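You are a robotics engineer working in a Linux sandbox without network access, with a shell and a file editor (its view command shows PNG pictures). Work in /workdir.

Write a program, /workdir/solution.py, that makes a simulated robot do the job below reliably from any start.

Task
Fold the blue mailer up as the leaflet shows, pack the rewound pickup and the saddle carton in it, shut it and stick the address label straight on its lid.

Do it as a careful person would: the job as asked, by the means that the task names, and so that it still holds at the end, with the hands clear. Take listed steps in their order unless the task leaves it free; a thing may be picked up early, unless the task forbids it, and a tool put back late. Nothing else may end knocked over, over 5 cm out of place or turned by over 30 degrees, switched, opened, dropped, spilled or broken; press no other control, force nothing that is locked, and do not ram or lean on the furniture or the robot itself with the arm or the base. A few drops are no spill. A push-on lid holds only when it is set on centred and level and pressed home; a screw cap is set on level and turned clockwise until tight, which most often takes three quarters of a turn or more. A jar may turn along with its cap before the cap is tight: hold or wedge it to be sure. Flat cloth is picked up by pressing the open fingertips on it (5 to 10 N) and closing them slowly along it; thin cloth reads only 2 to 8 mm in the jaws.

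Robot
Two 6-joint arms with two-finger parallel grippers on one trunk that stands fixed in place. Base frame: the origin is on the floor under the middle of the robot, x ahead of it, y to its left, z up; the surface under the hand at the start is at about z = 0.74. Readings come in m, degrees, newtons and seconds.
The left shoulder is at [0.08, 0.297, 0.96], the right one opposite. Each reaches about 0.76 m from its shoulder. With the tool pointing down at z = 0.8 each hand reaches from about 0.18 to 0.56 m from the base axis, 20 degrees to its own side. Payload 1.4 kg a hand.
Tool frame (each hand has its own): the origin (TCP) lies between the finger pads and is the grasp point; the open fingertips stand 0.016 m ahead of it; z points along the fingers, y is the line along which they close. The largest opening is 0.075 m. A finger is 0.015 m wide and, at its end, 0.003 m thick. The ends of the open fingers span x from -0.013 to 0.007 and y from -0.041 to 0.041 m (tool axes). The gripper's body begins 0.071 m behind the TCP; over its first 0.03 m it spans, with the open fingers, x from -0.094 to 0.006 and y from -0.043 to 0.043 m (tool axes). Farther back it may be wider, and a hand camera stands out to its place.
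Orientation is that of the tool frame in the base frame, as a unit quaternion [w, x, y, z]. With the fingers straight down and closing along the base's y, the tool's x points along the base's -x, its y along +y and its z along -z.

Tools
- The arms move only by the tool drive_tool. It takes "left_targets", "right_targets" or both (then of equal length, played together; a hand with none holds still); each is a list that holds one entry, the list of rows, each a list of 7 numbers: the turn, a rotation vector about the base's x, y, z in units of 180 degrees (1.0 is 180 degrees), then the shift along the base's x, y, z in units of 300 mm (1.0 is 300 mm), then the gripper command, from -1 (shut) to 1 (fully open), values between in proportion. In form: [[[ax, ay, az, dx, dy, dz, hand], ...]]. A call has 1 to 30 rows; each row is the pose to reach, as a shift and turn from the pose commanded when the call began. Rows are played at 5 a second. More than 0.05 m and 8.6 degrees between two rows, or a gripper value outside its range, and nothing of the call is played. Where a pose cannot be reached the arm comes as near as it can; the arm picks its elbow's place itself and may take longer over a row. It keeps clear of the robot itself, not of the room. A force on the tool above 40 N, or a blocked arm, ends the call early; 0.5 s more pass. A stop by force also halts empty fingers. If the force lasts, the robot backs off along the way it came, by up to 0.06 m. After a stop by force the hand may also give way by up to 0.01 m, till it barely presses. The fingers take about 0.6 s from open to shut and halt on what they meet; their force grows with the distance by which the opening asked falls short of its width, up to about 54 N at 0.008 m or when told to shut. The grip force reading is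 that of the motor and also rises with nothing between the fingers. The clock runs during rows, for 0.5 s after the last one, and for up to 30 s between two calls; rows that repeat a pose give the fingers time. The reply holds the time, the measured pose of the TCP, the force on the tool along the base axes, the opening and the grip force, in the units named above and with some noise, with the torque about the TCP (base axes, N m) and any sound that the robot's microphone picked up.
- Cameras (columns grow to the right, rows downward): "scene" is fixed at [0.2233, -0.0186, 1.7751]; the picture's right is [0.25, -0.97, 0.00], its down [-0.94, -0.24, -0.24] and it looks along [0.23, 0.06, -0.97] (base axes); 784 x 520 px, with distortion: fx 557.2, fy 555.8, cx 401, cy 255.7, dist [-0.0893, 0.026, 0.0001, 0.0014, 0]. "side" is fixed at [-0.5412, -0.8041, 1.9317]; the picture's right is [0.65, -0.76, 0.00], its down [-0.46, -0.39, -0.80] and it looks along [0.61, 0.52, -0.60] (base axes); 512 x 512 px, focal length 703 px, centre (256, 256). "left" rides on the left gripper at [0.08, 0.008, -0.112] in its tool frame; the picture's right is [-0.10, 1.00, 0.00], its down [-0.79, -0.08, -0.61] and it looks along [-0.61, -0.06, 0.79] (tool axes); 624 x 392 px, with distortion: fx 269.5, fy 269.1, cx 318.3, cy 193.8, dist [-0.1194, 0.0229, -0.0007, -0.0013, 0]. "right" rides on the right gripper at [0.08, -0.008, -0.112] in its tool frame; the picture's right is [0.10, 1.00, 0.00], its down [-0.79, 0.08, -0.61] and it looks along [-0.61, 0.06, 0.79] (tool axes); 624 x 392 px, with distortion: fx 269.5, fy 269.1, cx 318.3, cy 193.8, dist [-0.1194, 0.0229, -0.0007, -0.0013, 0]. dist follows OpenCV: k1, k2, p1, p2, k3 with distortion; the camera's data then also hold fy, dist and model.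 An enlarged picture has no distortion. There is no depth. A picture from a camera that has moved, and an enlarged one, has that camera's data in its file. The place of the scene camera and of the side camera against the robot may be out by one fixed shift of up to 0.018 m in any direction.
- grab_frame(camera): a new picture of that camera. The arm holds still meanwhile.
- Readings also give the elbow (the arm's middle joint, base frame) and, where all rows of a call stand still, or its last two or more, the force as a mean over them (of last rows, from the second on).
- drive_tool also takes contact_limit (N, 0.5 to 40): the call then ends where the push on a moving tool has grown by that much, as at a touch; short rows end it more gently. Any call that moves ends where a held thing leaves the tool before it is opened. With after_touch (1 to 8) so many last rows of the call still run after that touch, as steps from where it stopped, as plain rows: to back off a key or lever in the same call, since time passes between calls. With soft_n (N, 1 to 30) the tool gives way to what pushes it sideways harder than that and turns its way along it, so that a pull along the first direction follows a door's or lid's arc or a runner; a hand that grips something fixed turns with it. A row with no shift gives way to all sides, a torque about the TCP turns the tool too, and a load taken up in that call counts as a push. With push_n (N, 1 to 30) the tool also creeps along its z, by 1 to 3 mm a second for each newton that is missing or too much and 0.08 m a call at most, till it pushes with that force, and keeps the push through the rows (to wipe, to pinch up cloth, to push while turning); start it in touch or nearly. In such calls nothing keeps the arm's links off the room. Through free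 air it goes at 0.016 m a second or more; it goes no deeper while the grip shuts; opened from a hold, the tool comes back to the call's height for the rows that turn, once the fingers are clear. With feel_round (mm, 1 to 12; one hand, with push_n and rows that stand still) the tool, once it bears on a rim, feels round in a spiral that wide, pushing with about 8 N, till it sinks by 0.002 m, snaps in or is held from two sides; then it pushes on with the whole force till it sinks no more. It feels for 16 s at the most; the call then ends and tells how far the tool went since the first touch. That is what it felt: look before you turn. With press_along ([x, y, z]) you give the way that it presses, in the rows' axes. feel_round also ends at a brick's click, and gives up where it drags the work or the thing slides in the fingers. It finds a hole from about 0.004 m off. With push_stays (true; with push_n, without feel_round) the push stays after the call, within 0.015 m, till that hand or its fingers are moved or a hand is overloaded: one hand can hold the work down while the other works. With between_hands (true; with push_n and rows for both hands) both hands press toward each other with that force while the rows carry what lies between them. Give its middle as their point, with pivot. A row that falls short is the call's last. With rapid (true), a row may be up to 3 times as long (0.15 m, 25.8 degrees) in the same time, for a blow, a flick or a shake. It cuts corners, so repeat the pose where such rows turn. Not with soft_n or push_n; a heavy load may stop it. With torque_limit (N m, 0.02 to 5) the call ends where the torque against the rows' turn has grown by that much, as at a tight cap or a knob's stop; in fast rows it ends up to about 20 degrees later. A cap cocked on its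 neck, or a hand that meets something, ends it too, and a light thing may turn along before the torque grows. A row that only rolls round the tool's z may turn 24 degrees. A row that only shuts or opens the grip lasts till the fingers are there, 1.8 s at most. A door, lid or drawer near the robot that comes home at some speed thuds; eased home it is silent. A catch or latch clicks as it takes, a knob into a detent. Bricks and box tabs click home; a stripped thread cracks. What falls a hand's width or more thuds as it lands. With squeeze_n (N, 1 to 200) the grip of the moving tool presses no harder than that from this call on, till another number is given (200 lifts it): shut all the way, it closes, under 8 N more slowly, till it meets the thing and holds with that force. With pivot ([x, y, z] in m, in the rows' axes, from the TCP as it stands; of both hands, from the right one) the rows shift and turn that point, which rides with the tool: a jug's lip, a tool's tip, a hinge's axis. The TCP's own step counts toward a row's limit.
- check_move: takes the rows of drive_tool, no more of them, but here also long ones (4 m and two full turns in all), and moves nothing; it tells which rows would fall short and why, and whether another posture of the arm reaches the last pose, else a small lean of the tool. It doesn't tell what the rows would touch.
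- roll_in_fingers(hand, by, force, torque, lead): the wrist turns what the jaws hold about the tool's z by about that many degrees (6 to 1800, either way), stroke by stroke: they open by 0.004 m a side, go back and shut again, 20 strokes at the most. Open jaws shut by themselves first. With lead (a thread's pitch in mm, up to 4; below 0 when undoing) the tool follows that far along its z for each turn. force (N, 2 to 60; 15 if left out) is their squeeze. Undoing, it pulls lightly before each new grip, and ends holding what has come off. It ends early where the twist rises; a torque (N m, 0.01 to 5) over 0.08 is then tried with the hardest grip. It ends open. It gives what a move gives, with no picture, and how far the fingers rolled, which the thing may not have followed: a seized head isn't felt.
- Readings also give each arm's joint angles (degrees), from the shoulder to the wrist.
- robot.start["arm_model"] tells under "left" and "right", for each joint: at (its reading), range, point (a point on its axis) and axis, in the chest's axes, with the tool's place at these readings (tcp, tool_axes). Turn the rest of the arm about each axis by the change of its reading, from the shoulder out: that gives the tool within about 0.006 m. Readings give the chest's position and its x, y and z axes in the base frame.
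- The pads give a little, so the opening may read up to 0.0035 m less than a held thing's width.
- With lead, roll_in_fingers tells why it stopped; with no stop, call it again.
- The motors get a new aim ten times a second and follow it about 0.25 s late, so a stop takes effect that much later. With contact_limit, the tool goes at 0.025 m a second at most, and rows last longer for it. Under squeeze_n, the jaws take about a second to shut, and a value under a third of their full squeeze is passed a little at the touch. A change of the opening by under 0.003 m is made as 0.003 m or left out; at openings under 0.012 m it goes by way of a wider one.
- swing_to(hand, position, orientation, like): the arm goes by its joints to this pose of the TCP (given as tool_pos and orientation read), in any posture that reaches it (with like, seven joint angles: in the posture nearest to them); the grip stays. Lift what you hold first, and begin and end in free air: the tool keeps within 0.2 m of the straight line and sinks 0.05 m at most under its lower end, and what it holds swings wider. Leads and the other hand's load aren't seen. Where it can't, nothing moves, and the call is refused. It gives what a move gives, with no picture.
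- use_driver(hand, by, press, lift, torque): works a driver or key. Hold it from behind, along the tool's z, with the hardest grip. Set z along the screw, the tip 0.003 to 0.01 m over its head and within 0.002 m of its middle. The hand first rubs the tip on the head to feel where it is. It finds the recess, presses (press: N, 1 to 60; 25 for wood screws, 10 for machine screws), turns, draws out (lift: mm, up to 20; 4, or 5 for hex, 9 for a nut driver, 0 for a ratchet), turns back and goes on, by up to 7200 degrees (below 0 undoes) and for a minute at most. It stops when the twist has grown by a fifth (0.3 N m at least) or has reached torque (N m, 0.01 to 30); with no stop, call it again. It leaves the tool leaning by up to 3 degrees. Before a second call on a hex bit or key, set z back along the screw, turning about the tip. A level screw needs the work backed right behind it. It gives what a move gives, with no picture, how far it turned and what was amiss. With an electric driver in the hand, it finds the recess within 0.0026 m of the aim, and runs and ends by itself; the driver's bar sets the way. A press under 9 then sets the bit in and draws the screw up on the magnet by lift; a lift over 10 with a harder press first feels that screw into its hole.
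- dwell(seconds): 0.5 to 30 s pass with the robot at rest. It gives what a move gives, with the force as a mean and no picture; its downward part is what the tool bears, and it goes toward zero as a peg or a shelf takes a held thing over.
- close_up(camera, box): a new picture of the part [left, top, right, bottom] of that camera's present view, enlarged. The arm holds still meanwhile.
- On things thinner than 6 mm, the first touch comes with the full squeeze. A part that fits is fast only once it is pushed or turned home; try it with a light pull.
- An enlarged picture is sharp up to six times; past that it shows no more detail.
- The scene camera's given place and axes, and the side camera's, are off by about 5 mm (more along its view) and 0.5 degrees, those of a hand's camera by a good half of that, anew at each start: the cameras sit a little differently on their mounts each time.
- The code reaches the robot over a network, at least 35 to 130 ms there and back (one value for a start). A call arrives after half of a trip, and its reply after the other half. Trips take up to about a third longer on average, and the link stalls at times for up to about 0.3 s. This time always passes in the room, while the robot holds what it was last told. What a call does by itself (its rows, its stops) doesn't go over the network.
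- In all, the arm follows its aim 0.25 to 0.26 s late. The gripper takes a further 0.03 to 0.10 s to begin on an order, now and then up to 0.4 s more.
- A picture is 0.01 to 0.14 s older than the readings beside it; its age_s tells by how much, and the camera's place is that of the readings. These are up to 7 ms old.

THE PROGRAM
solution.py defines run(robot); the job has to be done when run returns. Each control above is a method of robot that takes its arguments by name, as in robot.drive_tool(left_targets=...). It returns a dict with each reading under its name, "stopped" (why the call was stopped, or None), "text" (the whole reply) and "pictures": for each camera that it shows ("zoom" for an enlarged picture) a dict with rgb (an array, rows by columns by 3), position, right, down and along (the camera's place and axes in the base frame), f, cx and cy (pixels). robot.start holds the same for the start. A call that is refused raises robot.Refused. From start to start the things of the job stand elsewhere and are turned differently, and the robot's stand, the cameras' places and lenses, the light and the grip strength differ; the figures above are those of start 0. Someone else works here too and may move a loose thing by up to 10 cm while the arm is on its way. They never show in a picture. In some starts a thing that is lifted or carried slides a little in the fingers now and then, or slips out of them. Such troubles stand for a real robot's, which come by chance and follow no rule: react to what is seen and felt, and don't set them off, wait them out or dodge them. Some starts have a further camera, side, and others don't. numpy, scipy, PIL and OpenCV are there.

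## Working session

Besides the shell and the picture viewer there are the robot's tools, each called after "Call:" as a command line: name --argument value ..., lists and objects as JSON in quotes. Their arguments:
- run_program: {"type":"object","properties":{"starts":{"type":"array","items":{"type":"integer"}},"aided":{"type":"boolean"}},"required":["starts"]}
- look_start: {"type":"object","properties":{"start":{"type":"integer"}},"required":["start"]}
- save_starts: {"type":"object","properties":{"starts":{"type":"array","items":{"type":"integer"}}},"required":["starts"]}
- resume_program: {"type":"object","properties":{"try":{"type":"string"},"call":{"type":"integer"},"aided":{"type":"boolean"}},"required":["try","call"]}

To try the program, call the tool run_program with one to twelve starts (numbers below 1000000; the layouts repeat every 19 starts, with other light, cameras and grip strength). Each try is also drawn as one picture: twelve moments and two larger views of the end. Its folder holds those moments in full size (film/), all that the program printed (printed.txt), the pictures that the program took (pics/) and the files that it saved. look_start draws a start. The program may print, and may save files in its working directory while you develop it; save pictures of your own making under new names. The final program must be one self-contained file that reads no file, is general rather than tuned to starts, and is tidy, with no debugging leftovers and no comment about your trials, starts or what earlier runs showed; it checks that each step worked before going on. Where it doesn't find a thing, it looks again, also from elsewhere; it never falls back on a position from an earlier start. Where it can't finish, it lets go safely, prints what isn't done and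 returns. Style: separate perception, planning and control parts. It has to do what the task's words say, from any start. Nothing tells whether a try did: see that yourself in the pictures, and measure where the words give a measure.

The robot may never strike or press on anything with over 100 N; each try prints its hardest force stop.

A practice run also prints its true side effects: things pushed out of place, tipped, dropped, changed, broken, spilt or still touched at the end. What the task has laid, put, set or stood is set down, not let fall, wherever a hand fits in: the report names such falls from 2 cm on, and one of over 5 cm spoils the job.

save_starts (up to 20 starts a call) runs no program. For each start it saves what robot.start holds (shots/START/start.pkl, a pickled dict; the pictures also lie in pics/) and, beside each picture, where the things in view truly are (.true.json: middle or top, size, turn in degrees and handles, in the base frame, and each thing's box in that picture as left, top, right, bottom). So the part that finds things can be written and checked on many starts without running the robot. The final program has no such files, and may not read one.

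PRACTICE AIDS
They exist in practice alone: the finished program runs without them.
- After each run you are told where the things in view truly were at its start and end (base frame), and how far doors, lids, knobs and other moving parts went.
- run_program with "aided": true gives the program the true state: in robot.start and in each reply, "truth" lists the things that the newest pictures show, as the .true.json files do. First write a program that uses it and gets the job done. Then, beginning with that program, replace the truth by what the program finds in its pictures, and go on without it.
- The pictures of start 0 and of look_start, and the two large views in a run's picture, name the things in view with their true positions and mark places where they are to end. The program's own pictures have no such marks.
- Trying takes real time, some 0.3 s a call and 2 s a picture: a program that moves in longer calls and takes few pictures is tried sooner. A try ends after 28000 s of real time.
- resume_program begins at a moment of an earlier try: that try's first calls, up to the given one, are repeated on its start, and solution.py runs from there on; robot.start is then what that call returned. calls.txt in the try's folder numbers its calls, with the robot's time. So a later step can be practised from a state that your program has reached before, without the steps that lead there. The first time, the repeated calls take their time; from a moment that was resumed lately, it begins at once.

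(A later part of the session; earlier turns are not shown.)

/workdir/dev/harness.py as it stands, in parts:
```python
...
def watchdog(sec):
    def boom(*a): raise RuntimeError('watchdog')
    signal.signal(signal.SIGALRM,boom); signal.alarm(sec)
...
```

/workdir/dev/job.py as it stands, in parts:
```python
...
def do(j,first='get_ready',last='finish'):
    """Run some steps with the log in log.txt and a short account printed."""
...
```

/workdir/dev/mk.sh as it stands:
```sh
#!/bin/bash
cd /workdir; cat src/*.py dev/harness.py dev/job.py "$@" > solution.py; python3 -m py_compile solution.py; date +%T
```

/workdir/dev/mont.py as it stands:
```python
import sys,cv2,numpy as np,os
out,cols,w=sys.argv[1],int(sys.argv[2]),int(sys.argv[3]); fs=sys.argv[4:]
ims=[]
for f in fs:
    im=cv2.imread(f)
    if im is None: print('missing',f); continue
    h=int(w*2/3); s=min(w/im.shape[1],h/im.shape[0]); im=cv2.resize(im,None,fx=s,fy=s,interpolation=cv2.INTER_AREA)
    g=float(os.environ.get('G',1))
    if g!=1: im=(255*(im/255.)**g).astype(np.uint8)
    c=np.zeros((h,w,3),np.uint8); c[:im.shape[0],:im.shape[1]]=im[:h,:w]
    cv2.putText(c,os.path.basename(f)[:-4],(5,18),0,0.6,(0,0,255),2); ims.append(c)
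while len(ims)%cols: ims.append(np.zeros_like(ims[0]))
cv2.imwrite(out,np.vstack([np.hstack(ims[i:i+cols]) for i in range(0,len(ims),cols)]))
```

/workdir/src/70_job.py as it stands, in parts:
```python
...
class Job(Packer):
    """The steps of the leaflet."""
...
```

```bash
cd /workdir; cat dev/harness.py dev/job.py | cut -c1-200; sed -n 45,140p runs/117_start102/calls.txt | awk '{printf "%s:%s:%s ", $1,$2,substr($4,1,5)}'; echo; sed -n 500,556p runs/117_start109/calls.txt | awk '{printf "%s:%s:%s ", $1,$2,substr($4,1,5)}'; P=runs/117_start109/pics; G=0.7 python3 dev/mont.py /tmp/m.png 3 520 $P/609_right.png $P/626_right.png $P/631_left.png $P/637_zoom.png $P/639_left.png $P/644_zoom.png $P/646_left.png $P/652_left.png $P/658_zoom.png
```

```text
# ---------------- dev harness
import signal, pickle, os, time, json
np.set_printoptions(precision=1, suppress=True, linewidth=200)
def watchdog(sec):
    def boom(*a): raise RuntimeError('watchdog')
    signal.signal(signal.SIGALRM,boom); signal.alarm(sec)
SHORT={n:''.join(w[0] for w in n.split()) if ' ' in n else n for n in PANELS}
def truth_name(n):
    return n.replace('blue mailer ','').replace('wall top','top').replace(' wall','').replace('lid wing','wing').replace(' flap','')
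class Spy:
    def __init__(s,robot):
        s.robot=robot; s.start=robot.start; s.n=0; s.truth={}; s.fresh=set(); s.take(robot.start); s.Refused=getattr(robot,'Refused',Exception); s.hist=[]
    def take(s,r):
        if 'truth' in r:
            s.fresh=set()
            for t in r['truth']: s.truth[truth_name(t['name'])]=t; s.fresh.add(truth_name(t['name']))
    def __getattr__(s,k):
        f=getattr(s.robot,k)
        def call(**kw):
            r=f(**kw); s.n+=1; s.take(r)
            if k!='check_move':
                extra=[l for l in r['text'].split('\n') if not l.startswith(('time','left_','right_','chest','left joints','right joints','taken','stops so far')) and 'f, cx' not in l]
                if r['stopped'] or extra: print(f'  !![{s.n}]',r['stopped'],[e[:170] for e in extra])
            return r
        return call
    def frame(s):
        t=s.truth['blue mailer']; return flat_pose(t['centre'][0]*1000,t['centre'][1]*1000,t['yaw'],TABLE)@pose((0,-51.5*(1-cos(t.get('tilt',0))),0))
    def angles(s): return {k:t['now'] for k,t in s.truth.items() if 'now' in t and k in CREASES}
def rep(rig,M,tag=''):
    s=rig.robot; I=inverse(M); o=f'[{s.n}] {tag:9s}'
    for h in HANDS:
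        t=rig.tip(h)
        if t[2,3]<880: o+=f' {h[0]}{np.round((I@t)[:3,3]).astype(int)}e{I[:3,:3]@(t-rig.aim(h))[:3,3]}F{I[:3,:3]@rig.force(h)}'.replace('  ',' ')
    if 'blue mailer' in s.truth:
        m=s.truth['blue mailer']; o+=f' M{np.round(apply(I,np.array(m["centre"])*1000)).astype(int)}y{wrap(m["yaw"]-yaw_of(M)):.0f}t{m["tilt"]}'
    print(o,' '.join(f'{SHORT[k]}{"=" if k in s.fresh else "~"}{a:.0f}' for k,a in s.angles().items() if abs(a)>0.9))
def save(view,name): cv2.imwrite(name+'.jpg',view.rgb[:,:,::-1])
def checkpoint(obj,rig,name):
    obj.last=None; spy=rig.robot; rig.robot=None; rig.reply={k:v for k,v in rig.reply.items() if k!='pictures'}
    sg=rig.calibration.sightings; rig.calibration.sightings=[]; rig.calibration.fingertips={h:[] for h in HANDS}
    with open(f'ck_{name}.pkl','wb') as f: Pk(f).dump((obj,spy.n,spy.truth))
    rig.robot=spy; rig.calibration.sightings=sg; print(f'CK {name} {spy.n}')
class Pk(pickle.Pickler):
    def persistent_id(s,o):
        if isinstance(o,type) and globals().get(o.__name__) is o and o.__module__ not in ('builtins',) and not o.__module__.startswith(('scipy','numpy')): return o.__name__
    def reducer_override(s,o):
        c=type(o)
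        if globals().get(c.__name__) is c and not c.__module__.startswith(('scipy','numpy','builtins')):
            import copyreg; return copyreg._reconstructor,(c,object,None),o.__dict__
        return NotImplemented
class Un(pickle.Unpickler):
    def persistent_load(s,n): return globals()[n]
def restore(robot,path):
    obj,n,truth=Un(open(path,'rb')).load(); spy=Spy(robot); spy.n=n; spy.truth=truth|spy.truth; return obj,spy
def tool(M,p,lean,cam):
    z=-unit(lean); x=np.asarray(cam,float); x=unit(x-z*(x@z))
    return M@pose(p,np.c_[x,np.cross(z,x),z])

def wrap(angle, period=360):
    return (angle + period / 2) % period - period / 2



# ---------------- dev job
Final=Job; final_run=run
Rig.force=lambda s,hand: np.array(s.reply[f'{hand}_wrist_force'])
class Job(Final):
    every=99; quiet=True; fix=np.eye(4); last=None
    def __init__(s,robot): Final.__init__(s,Spy(robot))
    def calibrate(s):
        Final.calibrate(s); cal=s.rig.calibration; spy=s.rig.robot
        print('cal',np.round(np.percentile([float(np.std(edge_errors(v,e,s.mailer.frame,cal.camera_frame(v)))) for v,e in cal.sightings],(50,100)),1),len(cal.sightings))
        if spy.truth: s.fix=s.mailer.frame@inverse(spy.frame())
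        cal.fingertips={h:[] for h in HANDS}
    def fit(s,view,old):
        dd=dict(s.doubts); t=time.time(); ok=Final.fit(s,view,old); spy=s.rig.robot; d=inverse(old.frame)@s.mailer.frame; A=s.mailer.angles; e=''
        if spy.truth:
            keep(s,view,old,dd)
            if 'blue mailer' in spy.fresh and ok:
                m=inverse(s.mailer.frame)@s.fix@spy.frame()
                if np.linalg.norm(m[:2,3])>7 or abs(yaw_of(m))>3: e=f' OFF{np.round(m[:2,3]).astype(int).tolist()}y{yaw_of(m):.0f}'
                elif spy.truth['blue mailer']['tilt']<3: s.fix=blend(s.fix,s.mailer.frame@inverse(spy.frame()),0.5)
        T={k:a for k,a in spy.angles().items() if k in spy.fresh}
        print(f'[{spy.n}] {"seen" if ok else "UNSEEN"} {(view.hand or "s")[0]} d{np.round(d[:3,3]).astype(int).tolist()}y{yaw_of(d):.0f}{e}'.replace(', ',','),' '.join(f'{SHORT[k]}={a:.0f}'+(f'?{s.dou
        if getattr(s,'cheat',0): s.mailer=s.mailer.folded({k:a for k,a in T.items() if k not in s.fast})
        return ok
    def choose(s,ways,others=None):
        t=time.time()
        try: way,st=Final.choose(s,ways,others)
        except Trouble: diagnose(s,ways,4,others); raise
        if way is s.last or 'from_attitude' in way.maker.__qualname__: return way,st
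        s.last=way; a,b=st[0][0].mailer.frame,sum(st,[])[-1].mailer.frame; P=lambda f:f'({f[0,3]:.0f},{f[1,3]:.0f},{yaw_of(f):.0f})'
        print(f'WAY {way.hand} {way.maker.__name__}{str([round(float(d)) if isinstance(d,float) else d for d in way.details if not isinstance(d,(dict,np.ndarray,list))]).replace(" ","")} {P(a)}{"" if 
    def pin(s,hand,pin): Final.pin(s,hand,pin); s.show('pin '+s.attitude([pin])+' ',hand,s.pins[hand][0])
    def true_item(s,name):
        t=s.rig.robot.truth.get({'pickup':'rewound pickup','carton':'saddle carton','feeder':'label feeder','leaflet':'leaflet'}[name]); return f"{np.round(np.array(t['centre'])*1000).astype(int).toli
    def survey(s):
        Final.survey(s); print('survey',s.room.near_edge,s.room.left_edge,*[f'{n}{np.round(f[:2,3]).astype(int).tolist()}{yaw_of(f):.0f}/{s.true_item(n)}' for n,f in s.things.items() if n!='leaflet'])
    def transfer(s,way):
        name=way.details[0]; print('transfer',name,way.hand,way.details[2:4]); Final.transfer(s,way); b=s.things[name]; print('moved',name,'->',b[:2,3],round(yaw_of(b)),name in s.packed); checkpoint(s
    def spot(s,name,cam,*a):
        was=s.things[name]; ok=Final.spot(s,name,cam,*a); b=s.things[name]; print(f'[{s.rig.robot.n}] spot',name,cam,ok,b[:2,3],round(yaw_of(b)),'d',(b-was)[:2,3],'true',s.true_item(name)); return ok
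    def show(s,tag,hand,stop=None):
        rig=s.rig; spy=rig.robot; I=inverse(s.mailer.frame); T=I@rig.tip(hand); want=(stop.mailer if stop else s.mailer).angles
        e=I[:3,:3]@(rig.tip(hand)-stop.pose)[:3,3] if stop else np.zeros(0); r=lambda v:str(np.round(v).astype(int).tolist()).replace(' ',''); M=''
        if 'blue mailer' in spy.fresh:
            m=inverse((stop.mailer if stop else s.mailer).frame)@s.fix@spy.frame(); M=f' M{r(m[:2,3])}y{yaw_of(m):.0f}t{spy.truth["blue mailer"]["tilt"]}'
        print(f'[{spy.n}] {tag} {hand[0]}{r(T[:3,3])} e{r(e)} F{r(I[:3,:3]@rig.force(hand))} o{rig.opening(hand):.1f}{M}',
              ' '.join(f'{SHORT[k]}={a:.0f}/{want[k]:.0f}' for k,a in spy.angles().items() if k in spy.fresh and k not in s.fast and max(abs(a-s.mailer.angles[k]),abs(a-want[k]))>4.5))
    def attitude(s,stops):
        I=inverse(s.mailer.frame); f=lambda v: f'{np.degrees(np.arctan2(v[1],v[0])):.0f}'
        o=[f'{np.degrees(np.arccos(min(-T[2,2],1))):.0f}@{f(-T[:3,2])}c{f(T[:3,0])}' for T in (I@x.pose for x in stops)]
        o=[x for i,x in enumerate(o) if i==0 or x!=o[i-1]]
        return ' '.join(o if len(o)<5 else [o[int(i)] for i in np.linspace(0,len(o)-1,4)])
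    def zoom(s,h,name,r=35): save(s.rig.look(h,s.rig.tip(h)[:3,3],r),name)
    def play(s,hand,stops,hold=1):
        for i in range(0,len(stops),s.every):
            part=stops[i:i+s.every]; s.rig.follow(hand,part,hold); s.show(f'{i+len(part)}/{len(stops)}',hand,part[-1])
        if stops: s.expect(stops[-1].mailer)
    def push(s,hand,stops,holding):
        f=s.rig.follow; o=OTHER[hand]; held=s.rig.tip(o)
        def follow(h,st,*a,**k):
            r=f(h,st,*a,**k)
            if h==hand and (getattr(s,'loud',0) or st[0].mailer is stops[-1].mailer):
                I=inverse(s.mailer.frame); d=s.rig.tip(o); x=''
                if holding: x=f' H{np.round(I[:3,:3]@(d-held)[:3,3]).astype(int).tolist()}r{np.round(I[:3,:3]@turn_between(held,d)).astype(int).tolist()}o{s.rig.opening(o):.1f}'.replace(', ',',')
                s.show(f'push {np.linalg.norm(st[0].force):.1f}N{x}',h,st[0])
            return r
        s.rig.follow=follow
        try: return Final.push(s,hand,stops,holding)
        finally: del s.rig.follow
    def latch(s,side,hand,pinch):
        f=s.rig.follow
        def follow(h,st,*a,**k):
            r=f(h,st,*a,**k); s.show('latch',h,st[-1]); return r
        if s.every<9: s.rig.follow=follow
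        try: Final.latch(s,side,hand,pinch)
        finally: s.rig.__dict__.pop('follow',0)
    def perform(s,way,*a,**k):
        Final.perform(s,way,*a,**k); checkpoint(s,s.rig,str(s.rig.robot.n))
    def way_for(s,*steps,**k):
        t=time.time(); c=best_way(s.rig.arms,s.room,s.mailer,steps[0](s.mailer),helped=True)[0]
        print('cost',round(c,1))
        if c>7: diagnose(s,steps[0](s.mailer),1)
        return Final.way_for(s,*steps,**k)
STEPS='get_ready clear_table raise_walls fold_ears roll_sides pack fold_flaps shut_lid label finish'.split()
def do(j,first='get_ready',last='finish'):
    """Run some steps with the log in log.txt and a short account printed."""
    import sys,io,contextlib,traceback
    class Tee:
        def __init__(s): s.f=open('log.txt','w'); s.out=sys.stdout
        def write(s,t):
            s.f.write(t); s.f.flush()
            if t.startswith('Trying'): s.out.write(f'[{j.rig.robot.n}] '+t[16:110]+'\n')
        def flush(s): pass
    t=time.time(); marks=[]; err=''; SPY[:]=[j]
    with contextlib.redirect_stdout(Tee()):
        try:
            for name in STEPS[STEPS.index(first):STEPS.index(last)+1]:
                print('=====',name); getattr(j,name)(); checkpoint(j,j.rig,name); marks.append(f'{name}:{j.rig.robot.n}')
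        except Exception as e:
            err=f'FAILED {name} [{j.rig.robot.n}] {e!r}'[:200]; print(''.join(traceback.format_exc().splitlines(1)[-9:])); checkpoint(j,j.rig,'fail')
    print(*marks,err or 'OK',f'{time.time()-t:.0f}s')
def keep(j,v,old,doubts):
    spy=j.rig.robot; os.makedirs('views',exist_ok=True)
    d={k:getattr(v,k) for k in ('frame','given','focal','centre','dist','hand')}; d['jpg']=cv2.imencode('.jpg',v.rgb,[1,97])[1]
    d|=dict(truth=j.fix@spy.frame(),angles=j.mailer.angles|{k:a for k,a in spy.angles().items() if k in spy.fresh},fresh=set(spy.fresh),guess=(old.frame,old.angles),doubts=doubts,balls=[j.rig.balls(h)
    pickle.dump(d,open(f'views/{spy.n:03d}.pkl','wb'))
def resume(robot,*paths):
    def off(p):
        r=Un(open('/workdir/runs/'+p,'rb')).load()[0].rig.reply; return sum(np.abs(np.subtract(r[k],robot.start[k])).sum() for k in ('left_tool_pos','right_tool_pos'))
    path=min(paths,key=off); print('from',path)
    j,spy=restore(robot,'/workdir/runs/'+path); j.rig.robot=spy; j.rig.reply=robot.start; j.mailer=j.mailer.folded({})
    for a in j.rig.arms.values(): a.load=NO_LOAD
    upgrade(j)
    return j
def why(arm,room,stops,others=None):
    for i,st in enumerate(stops):
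        ok=np.flatnonzero(np.isfinite(st.cost)); q,js=arm.solve(st.poses[ok]); g=js>4; o=f'stop {i}: n {len(ok)} joints ok {g.sum()} (best {js.max(initial=-99):.0f})'
        if g.any():
            b=arm.balls(q[g],st.opening); sl=room.slack(b,st.mailer,st.touch,st.ignore,others); k=sl.argmax(); o+=f' room ok {(sl>-3).sum()} (best {sl.max():.1f})'
            if sl.max()<0:
                c=b[k]; parts={n:st.mailer.distances(c,[n])-BALL_RADII-(CLEAR_IN_TOUCH if n in st.touch else CLEAR) for n in PANELS if n not in st.ignore}
                parts|={n:B.distances(c)-BALL_RADII-CLEAR for n,B in (room.blocks|{'platform':PLATFORM}).items() if n not in st.ignore}
                parts['table']=c[:,2]-BALL_RADII-TABLE-(CLEAR_IN_TOUCH if 'table' in st.touch else CLEAR)
                o+=' '+' '.join(f'{n}:{v.min():.0f}(back {BALL_BACK[v.argmin()]:.0f})' for n,v in parts.items() if v.min()<0)
            if (sl>-3).any(): continue
        print(o)
    for n in range(1,len(stops)+1):
        if not np.isfinite(plan_stroke(arm,room,stops[:n],others)): print('dies at',n-1); break
    I=inverse(stops[0].mailer.frame); f=lambda v: f'{np.degrees(np.arctan2(v[1],v[0])):.0f}'
    for k in (max(n-2,0),n-1):
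        st=stops[k]; c=rate(arm,room,st,np.arange(len(st.cost)),others); o=np.argsort(c)[:8]
        print(k,np.isfinite(c).sum(),[f'{np.degrees(np.arccos(min(-T[2,2],1))):.0f}@{f(-T[:3,2])}c{f(T[:3,0])}:{x:.1f}' for T,x in zip(I@st.poses[o],c[o])])
def reason(arm,room,st,others=None):
    ok=np.flatnonzero(np.isfinite(st.cost)); q,js=arm.solve(st.poses[ok]); g=js>4
    if not g.any():
        k=js.argmax(); d=np.degrees(np.minimum(q[k]-arm.limits[:,0],arm.limits[:,1]-q[k])); return f'j{d.argmin()}:{js[k]:.0f}'
    b=arm.balls(q[g],st.opening); sl=room.slack(b,st.mailer,st.touch,st.ignore,others); c=b[sl.argmax()]
    if sl.max()>room.least: return 'turn'
    parts={SHORT.get(n,n):st.mailer.distances(c,[n])-BALL_RADII-(CLEAR_IN_TOUCH if n in st.touch else CLEAR) for n in PANELS if n not in st.ignore}
    parts|={n:B.distances(c)-BALL_RADII-(14 if n=='platform' else CLEAR) for n,B in (room.blocks|{'platform':PLATFORM}).items() if n not in st.ignore}
    parts['table']=c[:,2]-BALL_RADII-TABLE-(CLEAR_IN_TOUCH if 'table' in st.touch else CLEAR)
    n=min(parts,key=lambda n:parts[n].min()); return f'{n}:{parts[n].min():.0f}b{BALL_BACK[parts[n].argmin()]:.0f}'
def diagnose(j,ways,n=8,others=None):
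    got=[]
    for w in ways:
        k,h,c=[d for d in w.details if not isinstance(d,(dict,np.ndarray))],w.hand,w.cost
        stops=sum(w.strokes(j.mailer),[]); arm=j.rig.arms[h]
        bad=[i for i,st in enumerate(stops) if not np.isfinite(rate(arm,j.room,st,np.flatnonzero(np.isfinite(st.cost)),others)).any()]
        got.append((len(bad)+c/10,h,k,bad,stops))
    for _,h,k,bad,stops in sorted(got,key=lambda g:g[0])[:n]:
        print(h[0],k,len(stops),' '.join(f'{i}={reason(j.rig.arms[h],j.room,stops[i],others)}' for i in bad[:7]) or f'{plan_stroke(j.rig.arms[h],j.room,stops,others):.1f}')
def upgrade(j):
    for a in j.rig.arms.values(): a.__dict__.setdefault('shift',np.zeros(3))
    j.every=99; j.__dict__.setdefault('laden',set()); j.room.__dict__.setdefault('shunned',[]); j.rig.unsure=set(HANDS); j.room.least=-6.0

_plan_route=plan_route
def plan_route(*a):
    t=time.time()
    try: return _plan_route(*a)
    except Trouble:
        with open(f'route_{int(time.time())%10000}.pkl','wb') as f: Pk(f).dump(a)
        raise
    finally:
        if time.time()-t>3: print(f'route took {time.time()-t:.0f}s')
def peek(j,hand):
    """dev: a side view of the box with a free hand"""
    s=SIDE[hand]; arm=j.rig.arms[hand]
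    for lean,d in itertools.product((30,20,10,0),(190,220,160)):
        tip=j.mailer.frame@pose((s*d,-25,60),turn(Y,s*lean)@turn(Z,90+90*s)@DOWN); q,sl=arm.solve(tip)
        if sl>5 and j.room.slack(arm.balls(q[None],75),j.mailer,others=j.rig.claims(OTHER[hand]))[0]>5:
            j.go(hand,tip,75); return True

_read_label=read_label; SPY=[]
def read_label(view,e):
    a=_read_label(view,e)
    if SPY:
        j=SPY[0]; spy=j.rig.robot; t=spy.truth.get('address label'); os.makedirs('labels',exist_ok=True)
        pickle.dump((dict(frame=view.frame,given=view.given,focal=view.focal,centre=view.centre,dist=view.dist,hand=view.hand,jpg=cv2.imencode('.jpg',view.rgb,[1,97])[1],balls=[j.rig.balls(h)[0] for h
        print(f'[{spy.n}] label amiss',a if a is None else (a[:2,3],round(yaw_of(a),1)),'exp',(inverse(j.mailer.frame)@e)[:3,3],'true',t and (apply(inverse(spy.frame()),np.array(t['centre'])*1000),rou
    return a
45:109.2:drive 46:112.4:drive 47:112.4:grab_ 48:116.6:drive 49:118.3:drive 50:119.5:drive 51:120.5:drive 52:121.4:drive 53:122.4:drive 54:124.1:drive 55:124.1:grab_ 56:125.5:drive 57:125.5:grab_ 58:132.1:drive 59:135.3:drive 60:139.5:drive 61:141.6:drive 62:144.0:drive 63:144.0:grab_ 64:177.4:drive 65:177.4:grab_ 66:181.8:drive 67:184.8:drive 68:184.8:grab_ 69:189.2:drive 70:190.9:drive 71:192.1:drive 72:193.1:drive 73:194.1:drive 74:195.0:drive 75:196.8:drive 76:196.8:grab_ 77:201.2:drive 78:202.4:drive 79:202.4:grab_ 80:207.2:drive 81:208.5:drive 82:208.5:grab_ 83:215.3:drive 84:216.1:drive 85:221.2:drive 86:229.8:dwell 87:232.9:drive 88:233.0:grab_ 89:246.6:drive 90:251.2:drive 91:255.4:drive 92:255.4:grab_ 93:257.6:drive 94:259.9:drive 95:261.1:drive 96:261.1:grab_ 97:293.7:drive 98:298.9:drive 99:298.9:grab_ 100:299.3:close 101:315.0:drive 102:315.0:grab_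 103:317.1:drive 104:319.1:drive 105:320.4:drive 106:320.5:grab_ 107:353.0:drive 108:358.4:drive 109:358.5:grab_ 110:358.8:close 111:374.2:drive 112:374.2:grab_ 113:376.3:drive 114:378.3:drive 115:379.6:drive 116:379.7:grab_ 117:412.4:drive 118:417.6:drive 119:417.6:grab_ 120:418.0:close 121:433.1:drive 122:433.2:grab_ 123:435.3:drive 124:437.3:drive 125:438.6:drive 126:438.6:grab_ 127:471.2:drive 128:476.4:drive 129:476.4:grab_ 130:476.8:close 131:492.0:drive 132:492.0:grab_ 133:494.1:drive 134:496.1:drive 135:497.4:drive 136:497.5:grab_ 137:530.2:drive 138:535.4:drive 139:535.4:grab_ 140:535.8:close 
500:1108.0:drive 501:1108.9:drive 502:1109.7:drive 503:1110.6:drive 504:1111.4:drive 505:1112.3:drive 506:1116.9:dwell 507:1118.1:drive 508:1120.2:drive 509:1120.3:grab_ 510:1133.4:drive 511:1137.8:drive 512:1144.5:drive 513:1144.5:grab_ 514:1148.2:drive 515:1150.1:drive 516:1152.7:drive 517:1152.7:grab_ 518:1160.6:drive 519:1165.2:drive 520:1165.3:grab_ 521:1169.2:drive 522:1171.4:drive 523:1175.2:drive 524:1175.3:grab_ 525:1177.5:drive 526:1178.3:drive 527:1179.1:drive 528:1179.8:drive 529:1180.6:drive 530:1181.3:drive 531:1182.3:drive 532:1183.1:drive 533:1184.0:drive 534:1184.9:drive 535:1185.8:drive 536:1186.6:drive 537:1187.6:drive 538:1188.3:drive 539:1189.4:drive 540:1190.1:drive 541:1191.0:drive 542:1195.5:dwell 543:1196.7:drive 544:1198.6:drive 545:1198.7:grab_ 546:1209.8:drive 547:1214.2:drive 548:1220.9:drive 549:1220.9:grab_ 550:1224.8:drive 551:1226.6:drive 552:1229.2:drive 553:1229.2:grab_ 554:1236.3:drive 555:1240.7:drive 556:1240.8:grab_ 
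```

View /tmp/m.png

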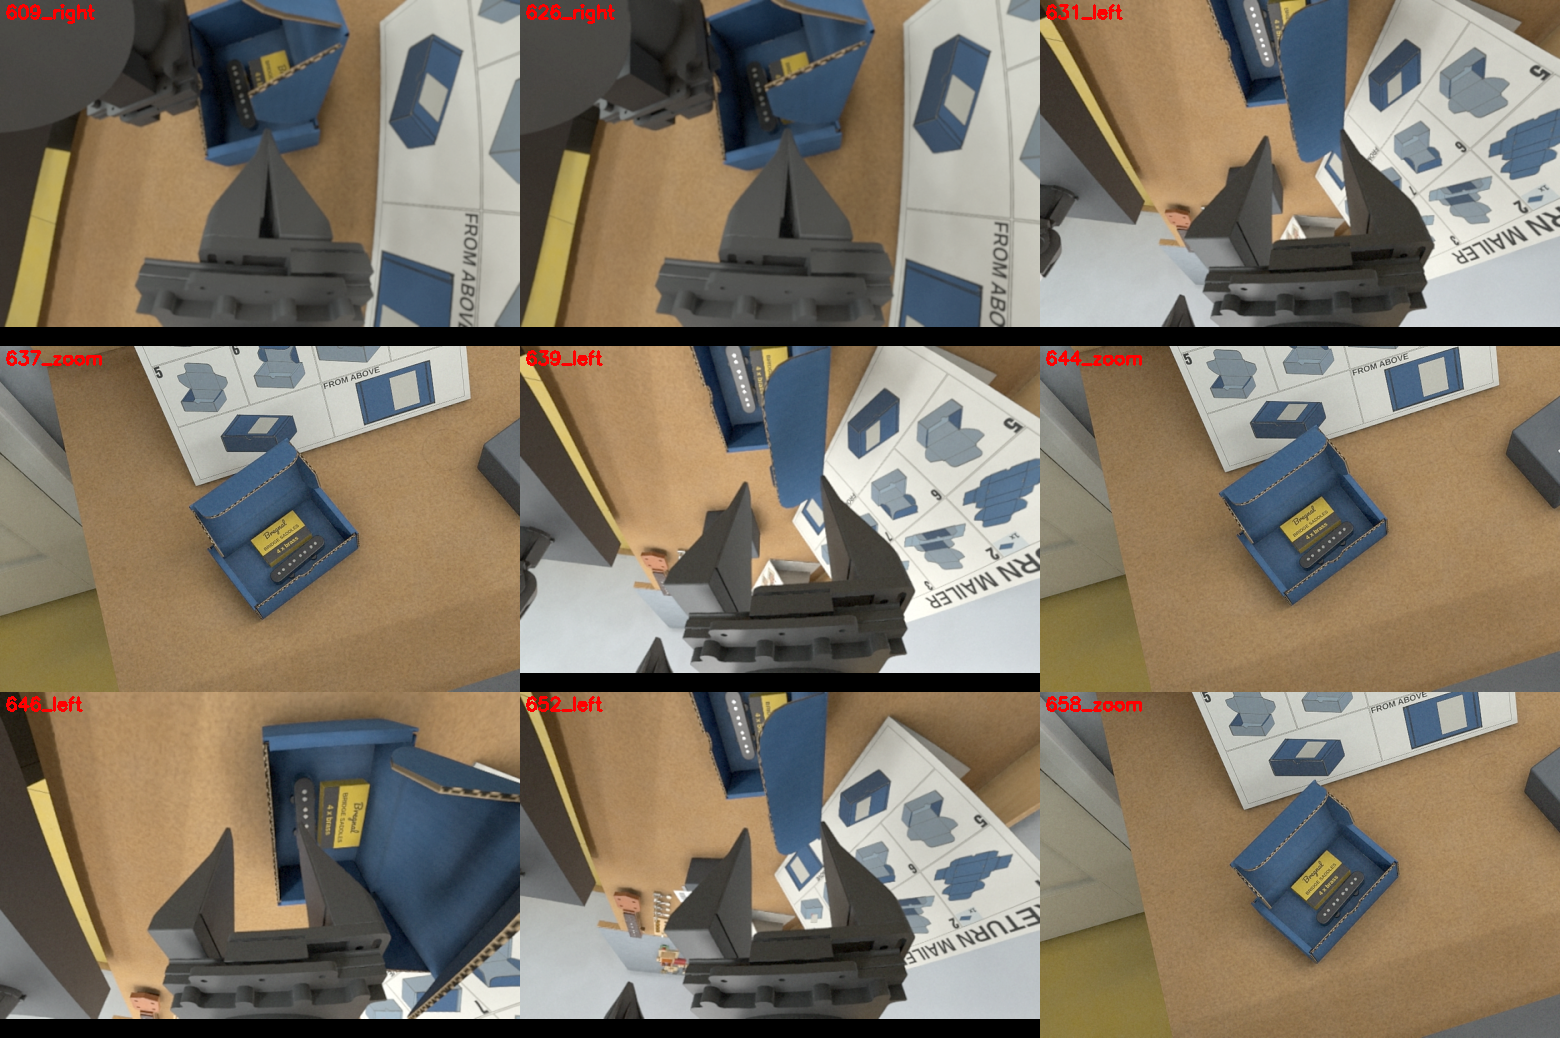

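```bash
cd /workdir; cat src/60_control.py
```

```text
# ======================================================================================
# Control
# ======================================================================================

HARDEST_PUSH = 8.5


class Rig:
    """Drives the arms along true fingertip poses and takes calibrated pictures."""

    def __init__(self, robot):
        self.robot = robot
        self.reply = start = robot.start
        self.arms = {hand: Arm(hand, start["arm_model"][hand], start["chest position"]) for hand in HANDS}
        self.calibration = Calibration(self.arms)
        self.lenses = {name: View(picture) for name, picture in start["pictures"].items()}
        self.mounts = {hand: inverse(self.read_tip(hand)) @ self.lenses[hand].given for hand in HANDS}
        self.command = {hand: self.read_tip(hand) for hand in HANDS}
        self.grip = dict.fromkeys(HANDS, FULL_OPENING)
        self.unsure = set()
        self.clicks = 0

    def read_tip(self, hand):
        w, x, y, z = self.reply[f"{hand}_orientation"]
        axes = Rotation.from_quat([x, y, z, w]).as_matrix()
        return pose(1000 * np.array(self.reply[f"{hand}_tool_pos"]) + self.arms[hand].shift, axes) @ TIP_IN_TOOL

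    def calibrate(self, blank):
        blank = self.calibration.solve(blank)
        self.command = {hand: pose(arm.shift) @ self.command[hand] for hand, arm in self.arms.items()}
        return blank

    def tip(self, hand):
        """Where the fingertips truly are."""
        arm = self.arms[hand]
        return arm.forward(arm.true_joints(arm.solve(self.read_tip(hand))[0]))

    def short_of(self, hand, stop):
        return np.linalg.norm((self.tip(hand) - stop.pose)[:3, 3])

    def opening(self, hand):
        return 1000 * self.reply[f"{hand}_opening"]

    def balls(self, hand):
        return self.arms[hand].balls(self.arms[hand].solve(self.tip(hand))[0][None], self.opening(hand))

    def claims(self, hand):
        """The spheres that the other arm has to keep clear of: where this one is, and where it is told to be."""
        arm = self.arms[hand]
        return np.concatenate([self.balls(hand), arm.balls(arm.solve(self.command[hand])[0][None], self.opening(hand))])

    def commanded(self, hand, stop):
        """The pose to command so that the fingertips truly come to a stop's pose and press with its force."""
        arm = self.arms[hand]
        q, slack = arm.solve(stop.pose)
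        if slack < -12:
            raise Setback(f"a pose is out of the {hand} arm's reach")
        return arm.forward(arm.aim(q, stop.force))

    def follow(self, hand, stops, hold=1, **options):
        """Move a hand through some stops and keep it at the last for some rows; gives False if the robot cut the move short."""
        poses = np.array([self.command[hand]] + [self.commanded(hand, stop) for stop in stops])
        grips = np.array([self.grip[hand]] + [stop.opening for stop in stops])
        steps = np.array([stop.speed for stop in stops]) / 5
        durations = [np.linalg.norm(np.diff(poses[:, :3, 3], axis=0), axis=1) / np.minimum(steps, 42),
                     np.linalg.norm(turn_between(poses[:-1], poses[1:]), axis=1) / np.minimum(steps * 0.6, 7.5),
                     np.abs(np.diff(grips)) / (2 * steps)]
        clock = np.r_[0, np.cumsum(1e-6 + np.max(durations, 0))]
        times = np.r_[np.linspace(0, clock[-1], int(np.ceil(clock[-1])) + 1)[1:], [clock[-1]] * hold]
        places = np.interp(times, clock, np.arange(len(clock)))
        legs = np.minimum(places.astype(int), len(stops) - 1)
        rows = [(blend(*poses[leg:leg + 2], place - leg), grip) for leg, place, grip in zip(legs, places, np.interp(times, clock, grips))]
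        nudges = 0
        while rows:
            played, why = self.send(hand, rows[:30], **options)
            rows = rows[played:]
            if "out of reach" in why and "at its end" not in why and nudges < 6:
                nudges, away = nudges + 1, self.arms[hand].mirror * Y if "other arm" in why else X
                rows = [(pose((3 + nudges) * max(1 - i / 10, 0) * away) @ tip, grip) for i, (tip, grip) in enumerate(rows)]
            elif why and "left the tool" not in why:
                return False
            if why:
                rows = self.lead_in(hand, *rows[0]) + rows[1:]
        return True

    def push(self, hand, stops, holding=None):
        """Follow stops that press on the card; where the fingers lag, press harder until they get there. Gives the last lag.

        If the other hand holds the card at a stop, it takes up the push, the stops go along as far as it gives,
        and the fingers are also kept from straying sideways."""
        def given(stop):
            return self.tip(other) @ inverse(held) @ stop.pose if holding else stop.pose

        arm, other, more, aside = self.arms[hand], OTHER[hand], 0.0, np.zeros(3)
        held = self.tip(other)
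        for stop in stops:
            way, q = unit(stop.force if stop.toward is None else stop.toward), arm.solve(stop.pose)[0]
            give, planned = (arm.forward(q + arm.lead(q, way)) - stop.pose)[:3, 3] @ way, stop.force @ way
            for _ in range(4):
                more, aside = np.clip(more, -planned, HARDEST_PUSH - planned), np.clip(aside - aside @ way * way, -8, 8)
                if holding:
                    self.follow(other, [Stop(holding.pose, stop.mailer, 0, holding.force - stop.force * (1, 1, 0), speed=150)], hold=0)
                self.follow(hand, [Stop(pose(aside) @ given(stop), stop.mailer, stop.opening, stop.force + more * way, speed=stop.speed)], hold=0)
                error = (given(stop) - self.tip(hand))[:3, 3]
                lag, hardest = error @ way, planned + more > HARDEST_PUSH - 0.1
                astray = (error - lag * way) * bool(holding)
                more, aside = more + 0.9 * lag / give, aside + 0.7 * astray
                if (lag < 3 or hardest) and (planned or np.linalg.norm(astray) < 2.5):
                    break
        return lag

    def lead_in(self, hand, tip, grip):
        """Rows from the present command to another that is near."""
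        return [(blend(self.command[hand], tip, share), grip) for share in (0.25, 0.5, 0.75, 1)]

    def send(self, hand, rows, **options):
        """Play (pose, opening) rows; gives how many were played and, if not all, why."""
        before = self.command[hand]
        start, tools = before @ inverse(TIP_IN_TOOL), np.array([tip for tip, _ in rows]) @ inverse(TIP_IN_TOOL)
        targets = np.c_[turn_between(start, tools) / 180, (tools - start)[:, :3, 3] / 300, [2 * grip / FULL_OPENING - 1 for _, grip in rows]]
        self.reply = self.robot.drive_tool(**{f"{hand}_targets": [targets.tolist()]}, **options)
        self.clicks += "click" in self.reply["text"]
        short = re.search(r"out of reach.*?row (\d+)(.*?)(?:short by ([\d.]+) m|$)", self.reply["text"], re.M)
        why = self.reply["stopped"] or (short[0] if short else "")
        row = re.search(r"row (\d+)", why)
        last = min(int(row[1]), len(rows)) - 1 if row else len(rows) - 1
        self.command[hand], self.grip[hand] = rows[last]
        if self.reply["stopped"]:
            self.take_readings(renew=OTHER[hand] if "left the tool" in why else None)
        elif short:
            before = rows[last - 1][0] if last else before
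            step = np.linalg.norm((self.command[hand] - before)[:3, 3]) + 1e-6
            self.command[hand] = blend(self.command[hand], before, min(1000 * float(short[3] or 0) / step, 1))
            self.unsure.add(hand)
        return last + (not why), why

    def take_readings(self, renew):
        """After a stop both arms are told to stay where they are; one of them may have its push renewed."""
        pushing, self.command = self.command, {hand: self.read_tip(hand) for hand in HANDS}
        self.unsure = set(HANDS)
        if renew and np.linalg.norm((pushing[renew] - self.command[renew])[:3, 3]) > 8:
            self.send(renew, self.lead_in(renew, pushing[renew], self.grip[renew]))

    def settle(self, hand):
        """After a stop or a row that fell short it is not known just where a hand is told to be; in free air, tell it anew."""
        if hand in self.unsure:
            tip = self.read_tip(hand)
            with contextlib.suppress(self.robot.Refused):
                self.reply = self.robot.swing_to(hand=hand, position=self.reply[f"{hand}_tool_pos"], like=self.reply[f"{hand}_joint angles"],
                                                 orientation=self.reply[f"{hand}_orientation"])
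            self.command[hand] = tip
            self.unsure.remove(hand)

    def wait(self, seconds):
        self.reply = self.robot.dwell(seconds=seconds)

    def look(self, camera, around=None, radius=None):
        """A picture, enlarged to a ball round a point if one is given. An arm that is nearly straight takes a while to stop swinging."""
        if camera in HANDS and self.arms[camera].solve(self.read_tip(camera))[0][2] < np.radians(45):
            self.wait(3)
        if around is None:
            self.reply = self.reply | self.robot.grab_frame(camera=camera)
            return self.placed(View(self.reply["pictures"][camera]), camera)
        lens = self.lenses[camera]
        frame = self.camera_frame(camera)
        half = radius * lens.focal[0] / np.linalg.norm(around - frame[:3, 3]) * lens.size / lens.size[1]
        half = np.clip(half, lens.size / 12, lens.size / 2 - 1)
        middle = np.clip(lens.project(around, frame), half, lens.size - half)
        self.reply = self.reply | self.robot.close_up(camera=camera, box=[int(v) for v in (*middle - half, *middle + half)])
        return self.placed(View(self.reply["pictures"]["zoom"]), camera)

    def camera_frame(self, camera):
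        mount = small_motion(self.calibration.mounts.get(camera, np.zeros(6)))
        return (self.tip(camera) @ self.mounts[camera] if camera in HANDS else self.lenses[camera].given) @ mount

    def placed(self, view, camera):
        if camera in HANDS:
            arm = self.arms[camera]
            view.hand, view.mount = camera, self.mounts[camera]
            view.motor = arm.solve(self.read_tip(camera))[0]
            view.sag = arm.sag(view.motor)
        view.frame = self.camera_frame(camera)
        view.arms = np.concatenate([np.c_[self.balls(hand)[0], BALL_RADII] for hand in HANDS])
        return view
```

```bash
cd /workdir; sed -n '/===== raise_walls/,/===== fold_ears/p' runs/115_start83/log.txt | grep -E '^(WAY|cost|CK|Trying|l |r |\[[0-9]+\] (seen|UNSEEN))' | cut -c1-170 | head -60; echo; for d in runs/11[3-5]_start*/ ; do [ -f $d/log.txt ] && echo $d $(sed -n '/===== fold_flaps/,/===== shut_lid/p' $d/log.txt | grep -A14 'tuck_stroke' | grep -E 'seen' | grep -o 'tuck=[^ ]*' | tr '\n' ' ') '|' $(sed -n '/===== shut_lid/,/===== label/p' $d/log.txt | grep -A4 shut_stroke | grep '5/5' | cut -c1-110); done
```

```text
cost inf
l ['back', 'left', 88, (109, 88), 45, 31, -1] 24 14=j2:0 15=j2:-7 16=j2:-14 17=j2:-8 18=j2:-4
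WAY left pry_stroke['leftbackear',(-127.5,76),0,-1] (231,-18,-70) 7@180c-90
[49] seen r d[0,0,0]y0 
[52] seen l d[0,-2,0]y-1 
[60] seen l d[19,-2,0]y-7 
CK 60 60
WAY left pry_stroke['leftbackear',(-127.5,76),0,-1] (233,-37,-77) 7@180c-90
[63] seen l d[0,-1,0]y-0 
Trying again to fold the back: the fingers missed the card.
[73] seen s d[14,-1,0]y-7 
cost 9.1
l ['back', 'left', 88, (109, 88), 45, 31, -1] 24 2.0
WAY left pry_stroke['leftbackear',(-127.5,76),0,-1] (234,-51,-85) 7@-180c-90
[75] seen r d[-1,-1,0]y0 
[78] seen l d[2,-2,0]y-0 
[86] seen l d[0,2,0]y0 lbe=28
CK 86 86
WAY left strokes[] (233,-52,-85)->(260,0,-90) 12@-180c-90 25@180c-90 38@-180c-90 45@175c-95
[88] seen l d[0,0,0]y0 lbe=29
[94] seen l d[2,4,-1]y2 lbe=30
CK 94 94
[96] seen r d[0,2,1]y0 lbe=28
WAY left raise_stroke['back','left',100,(109,88),45,31,-1] (266,-2,-88) 15@142c-92 52@150c-114 59@178c-176 61@166c-133
[99] seen l d[0,-2,-1]y-0 lbe=30
[104] seen l d[2,1,1]y0 back=51 lbe=8?12
CK 104 104
cost 0.1
WAY left tip_stroke[-45] (265,-4,-88) 0@-180c135
[108] seen l d[-2,2,0]y-0 back=52 lbe=6
[112] seen l d[-1,2,0]y0 base=50 back=50 lbe=6
CK 112 112
WAY right strokes[] (269,-1,-88)->(360,20,-100) 30@-90c-0 10@-90c-0 10@86c-4 14@-102c-12
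[115] seen r d[-2,2,0]y0 base=50 back=48 lbe=6
[119] seen r d[4,6,0]y-0 front=52 back=49 lbe=6
CK 119 119
cost 3.0
[121] seen r d[2,-1,-1]y-1 front=49 back=46 lbe=6
WAY left front_stroke[-22] (365,13,-101) 24@-120c178
[124] seen l d[-1,0,1]y0 front=52 back=47 lbe=6
[129] seen l d[0,-1,0]y-0 front=83 back=47 lbe=6
CK 129 129
cost 2.8
[132] seen r d[0,0,-1]y0 front=83 back=47 lbe=5
WAY left regrip_stroke['back','left',143,(111,85),22,59,1] (364,14,-100) 33@158c22 35@-155c-9 59@-127c-26 32@164c6
[136] seen l d[0,1,1]y0 front=85 back=49 lbe=5
[141] seen l d[0,0,1]y-1 front=85 back=79 lbe=5
CK 141 141
CK raise_walls 141

runs/115_start76/ tuck=67 | [578] 5/5 r[2,25,130] e[2,-7,-6] F[0,2,3] o37.2 M[0,-2]y0t0 lid=6/0
runs/115_start77/ tuck=67 | [497] 5/5 l[-2,27,133] e[-2,-5,-2] F[-1,0,3] o36.9 M[0,-1]y0t0 lid=5/0
runs/115_start78/ |
runs/115_start79/ tuck=71 | [570] 5/5 l[-1,29,134] e[-1,-3,-2] F[1,1,4] o36.1 M[-1,0]y0t0
runs/115_start83/ tuck=74!69 | [507] 5/5 l[-1,27,132] e[-1,-5,-4] F[0,0,2] o36.2 M[1,-2]y0t0 lid=5/0
runs/115_start85/ tuck=78!72 | [517] 5/5 l[1,28,135] e[1,-4,1] F[1,0,3] o36.5 M[0,0]y-0t0 lid=5/0
runs/115_start86/ tuck=60 | [504] 5/5 l[1,28,135] e[1,-4,0] F[-1,-1,3] o37.0 M[1,-1]y0t0 lid=5/0
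runs/115_start88/ tuck=67 | [564] 5/5 l[1,30,135] e[1,-2,1] F[0,1,4] o37.0 M[1,-2]y0t0
runs/115_start89/ tuck=67 | [484] 5/5 l[1,29,133] e[1,-3,-1] F[2,1,5] o36.4 M[1,-2]y1t0 lid=5/0
runs/115_start90/ |
```

```bash
cd /workdir; cat > dev/r.py <<'E'
def run(robot):
    watchdog(300); do(Job(robot),'get_ready','get_ready')
E
dev/mk.sh dev/r.py
```

```text
10:02:30
```

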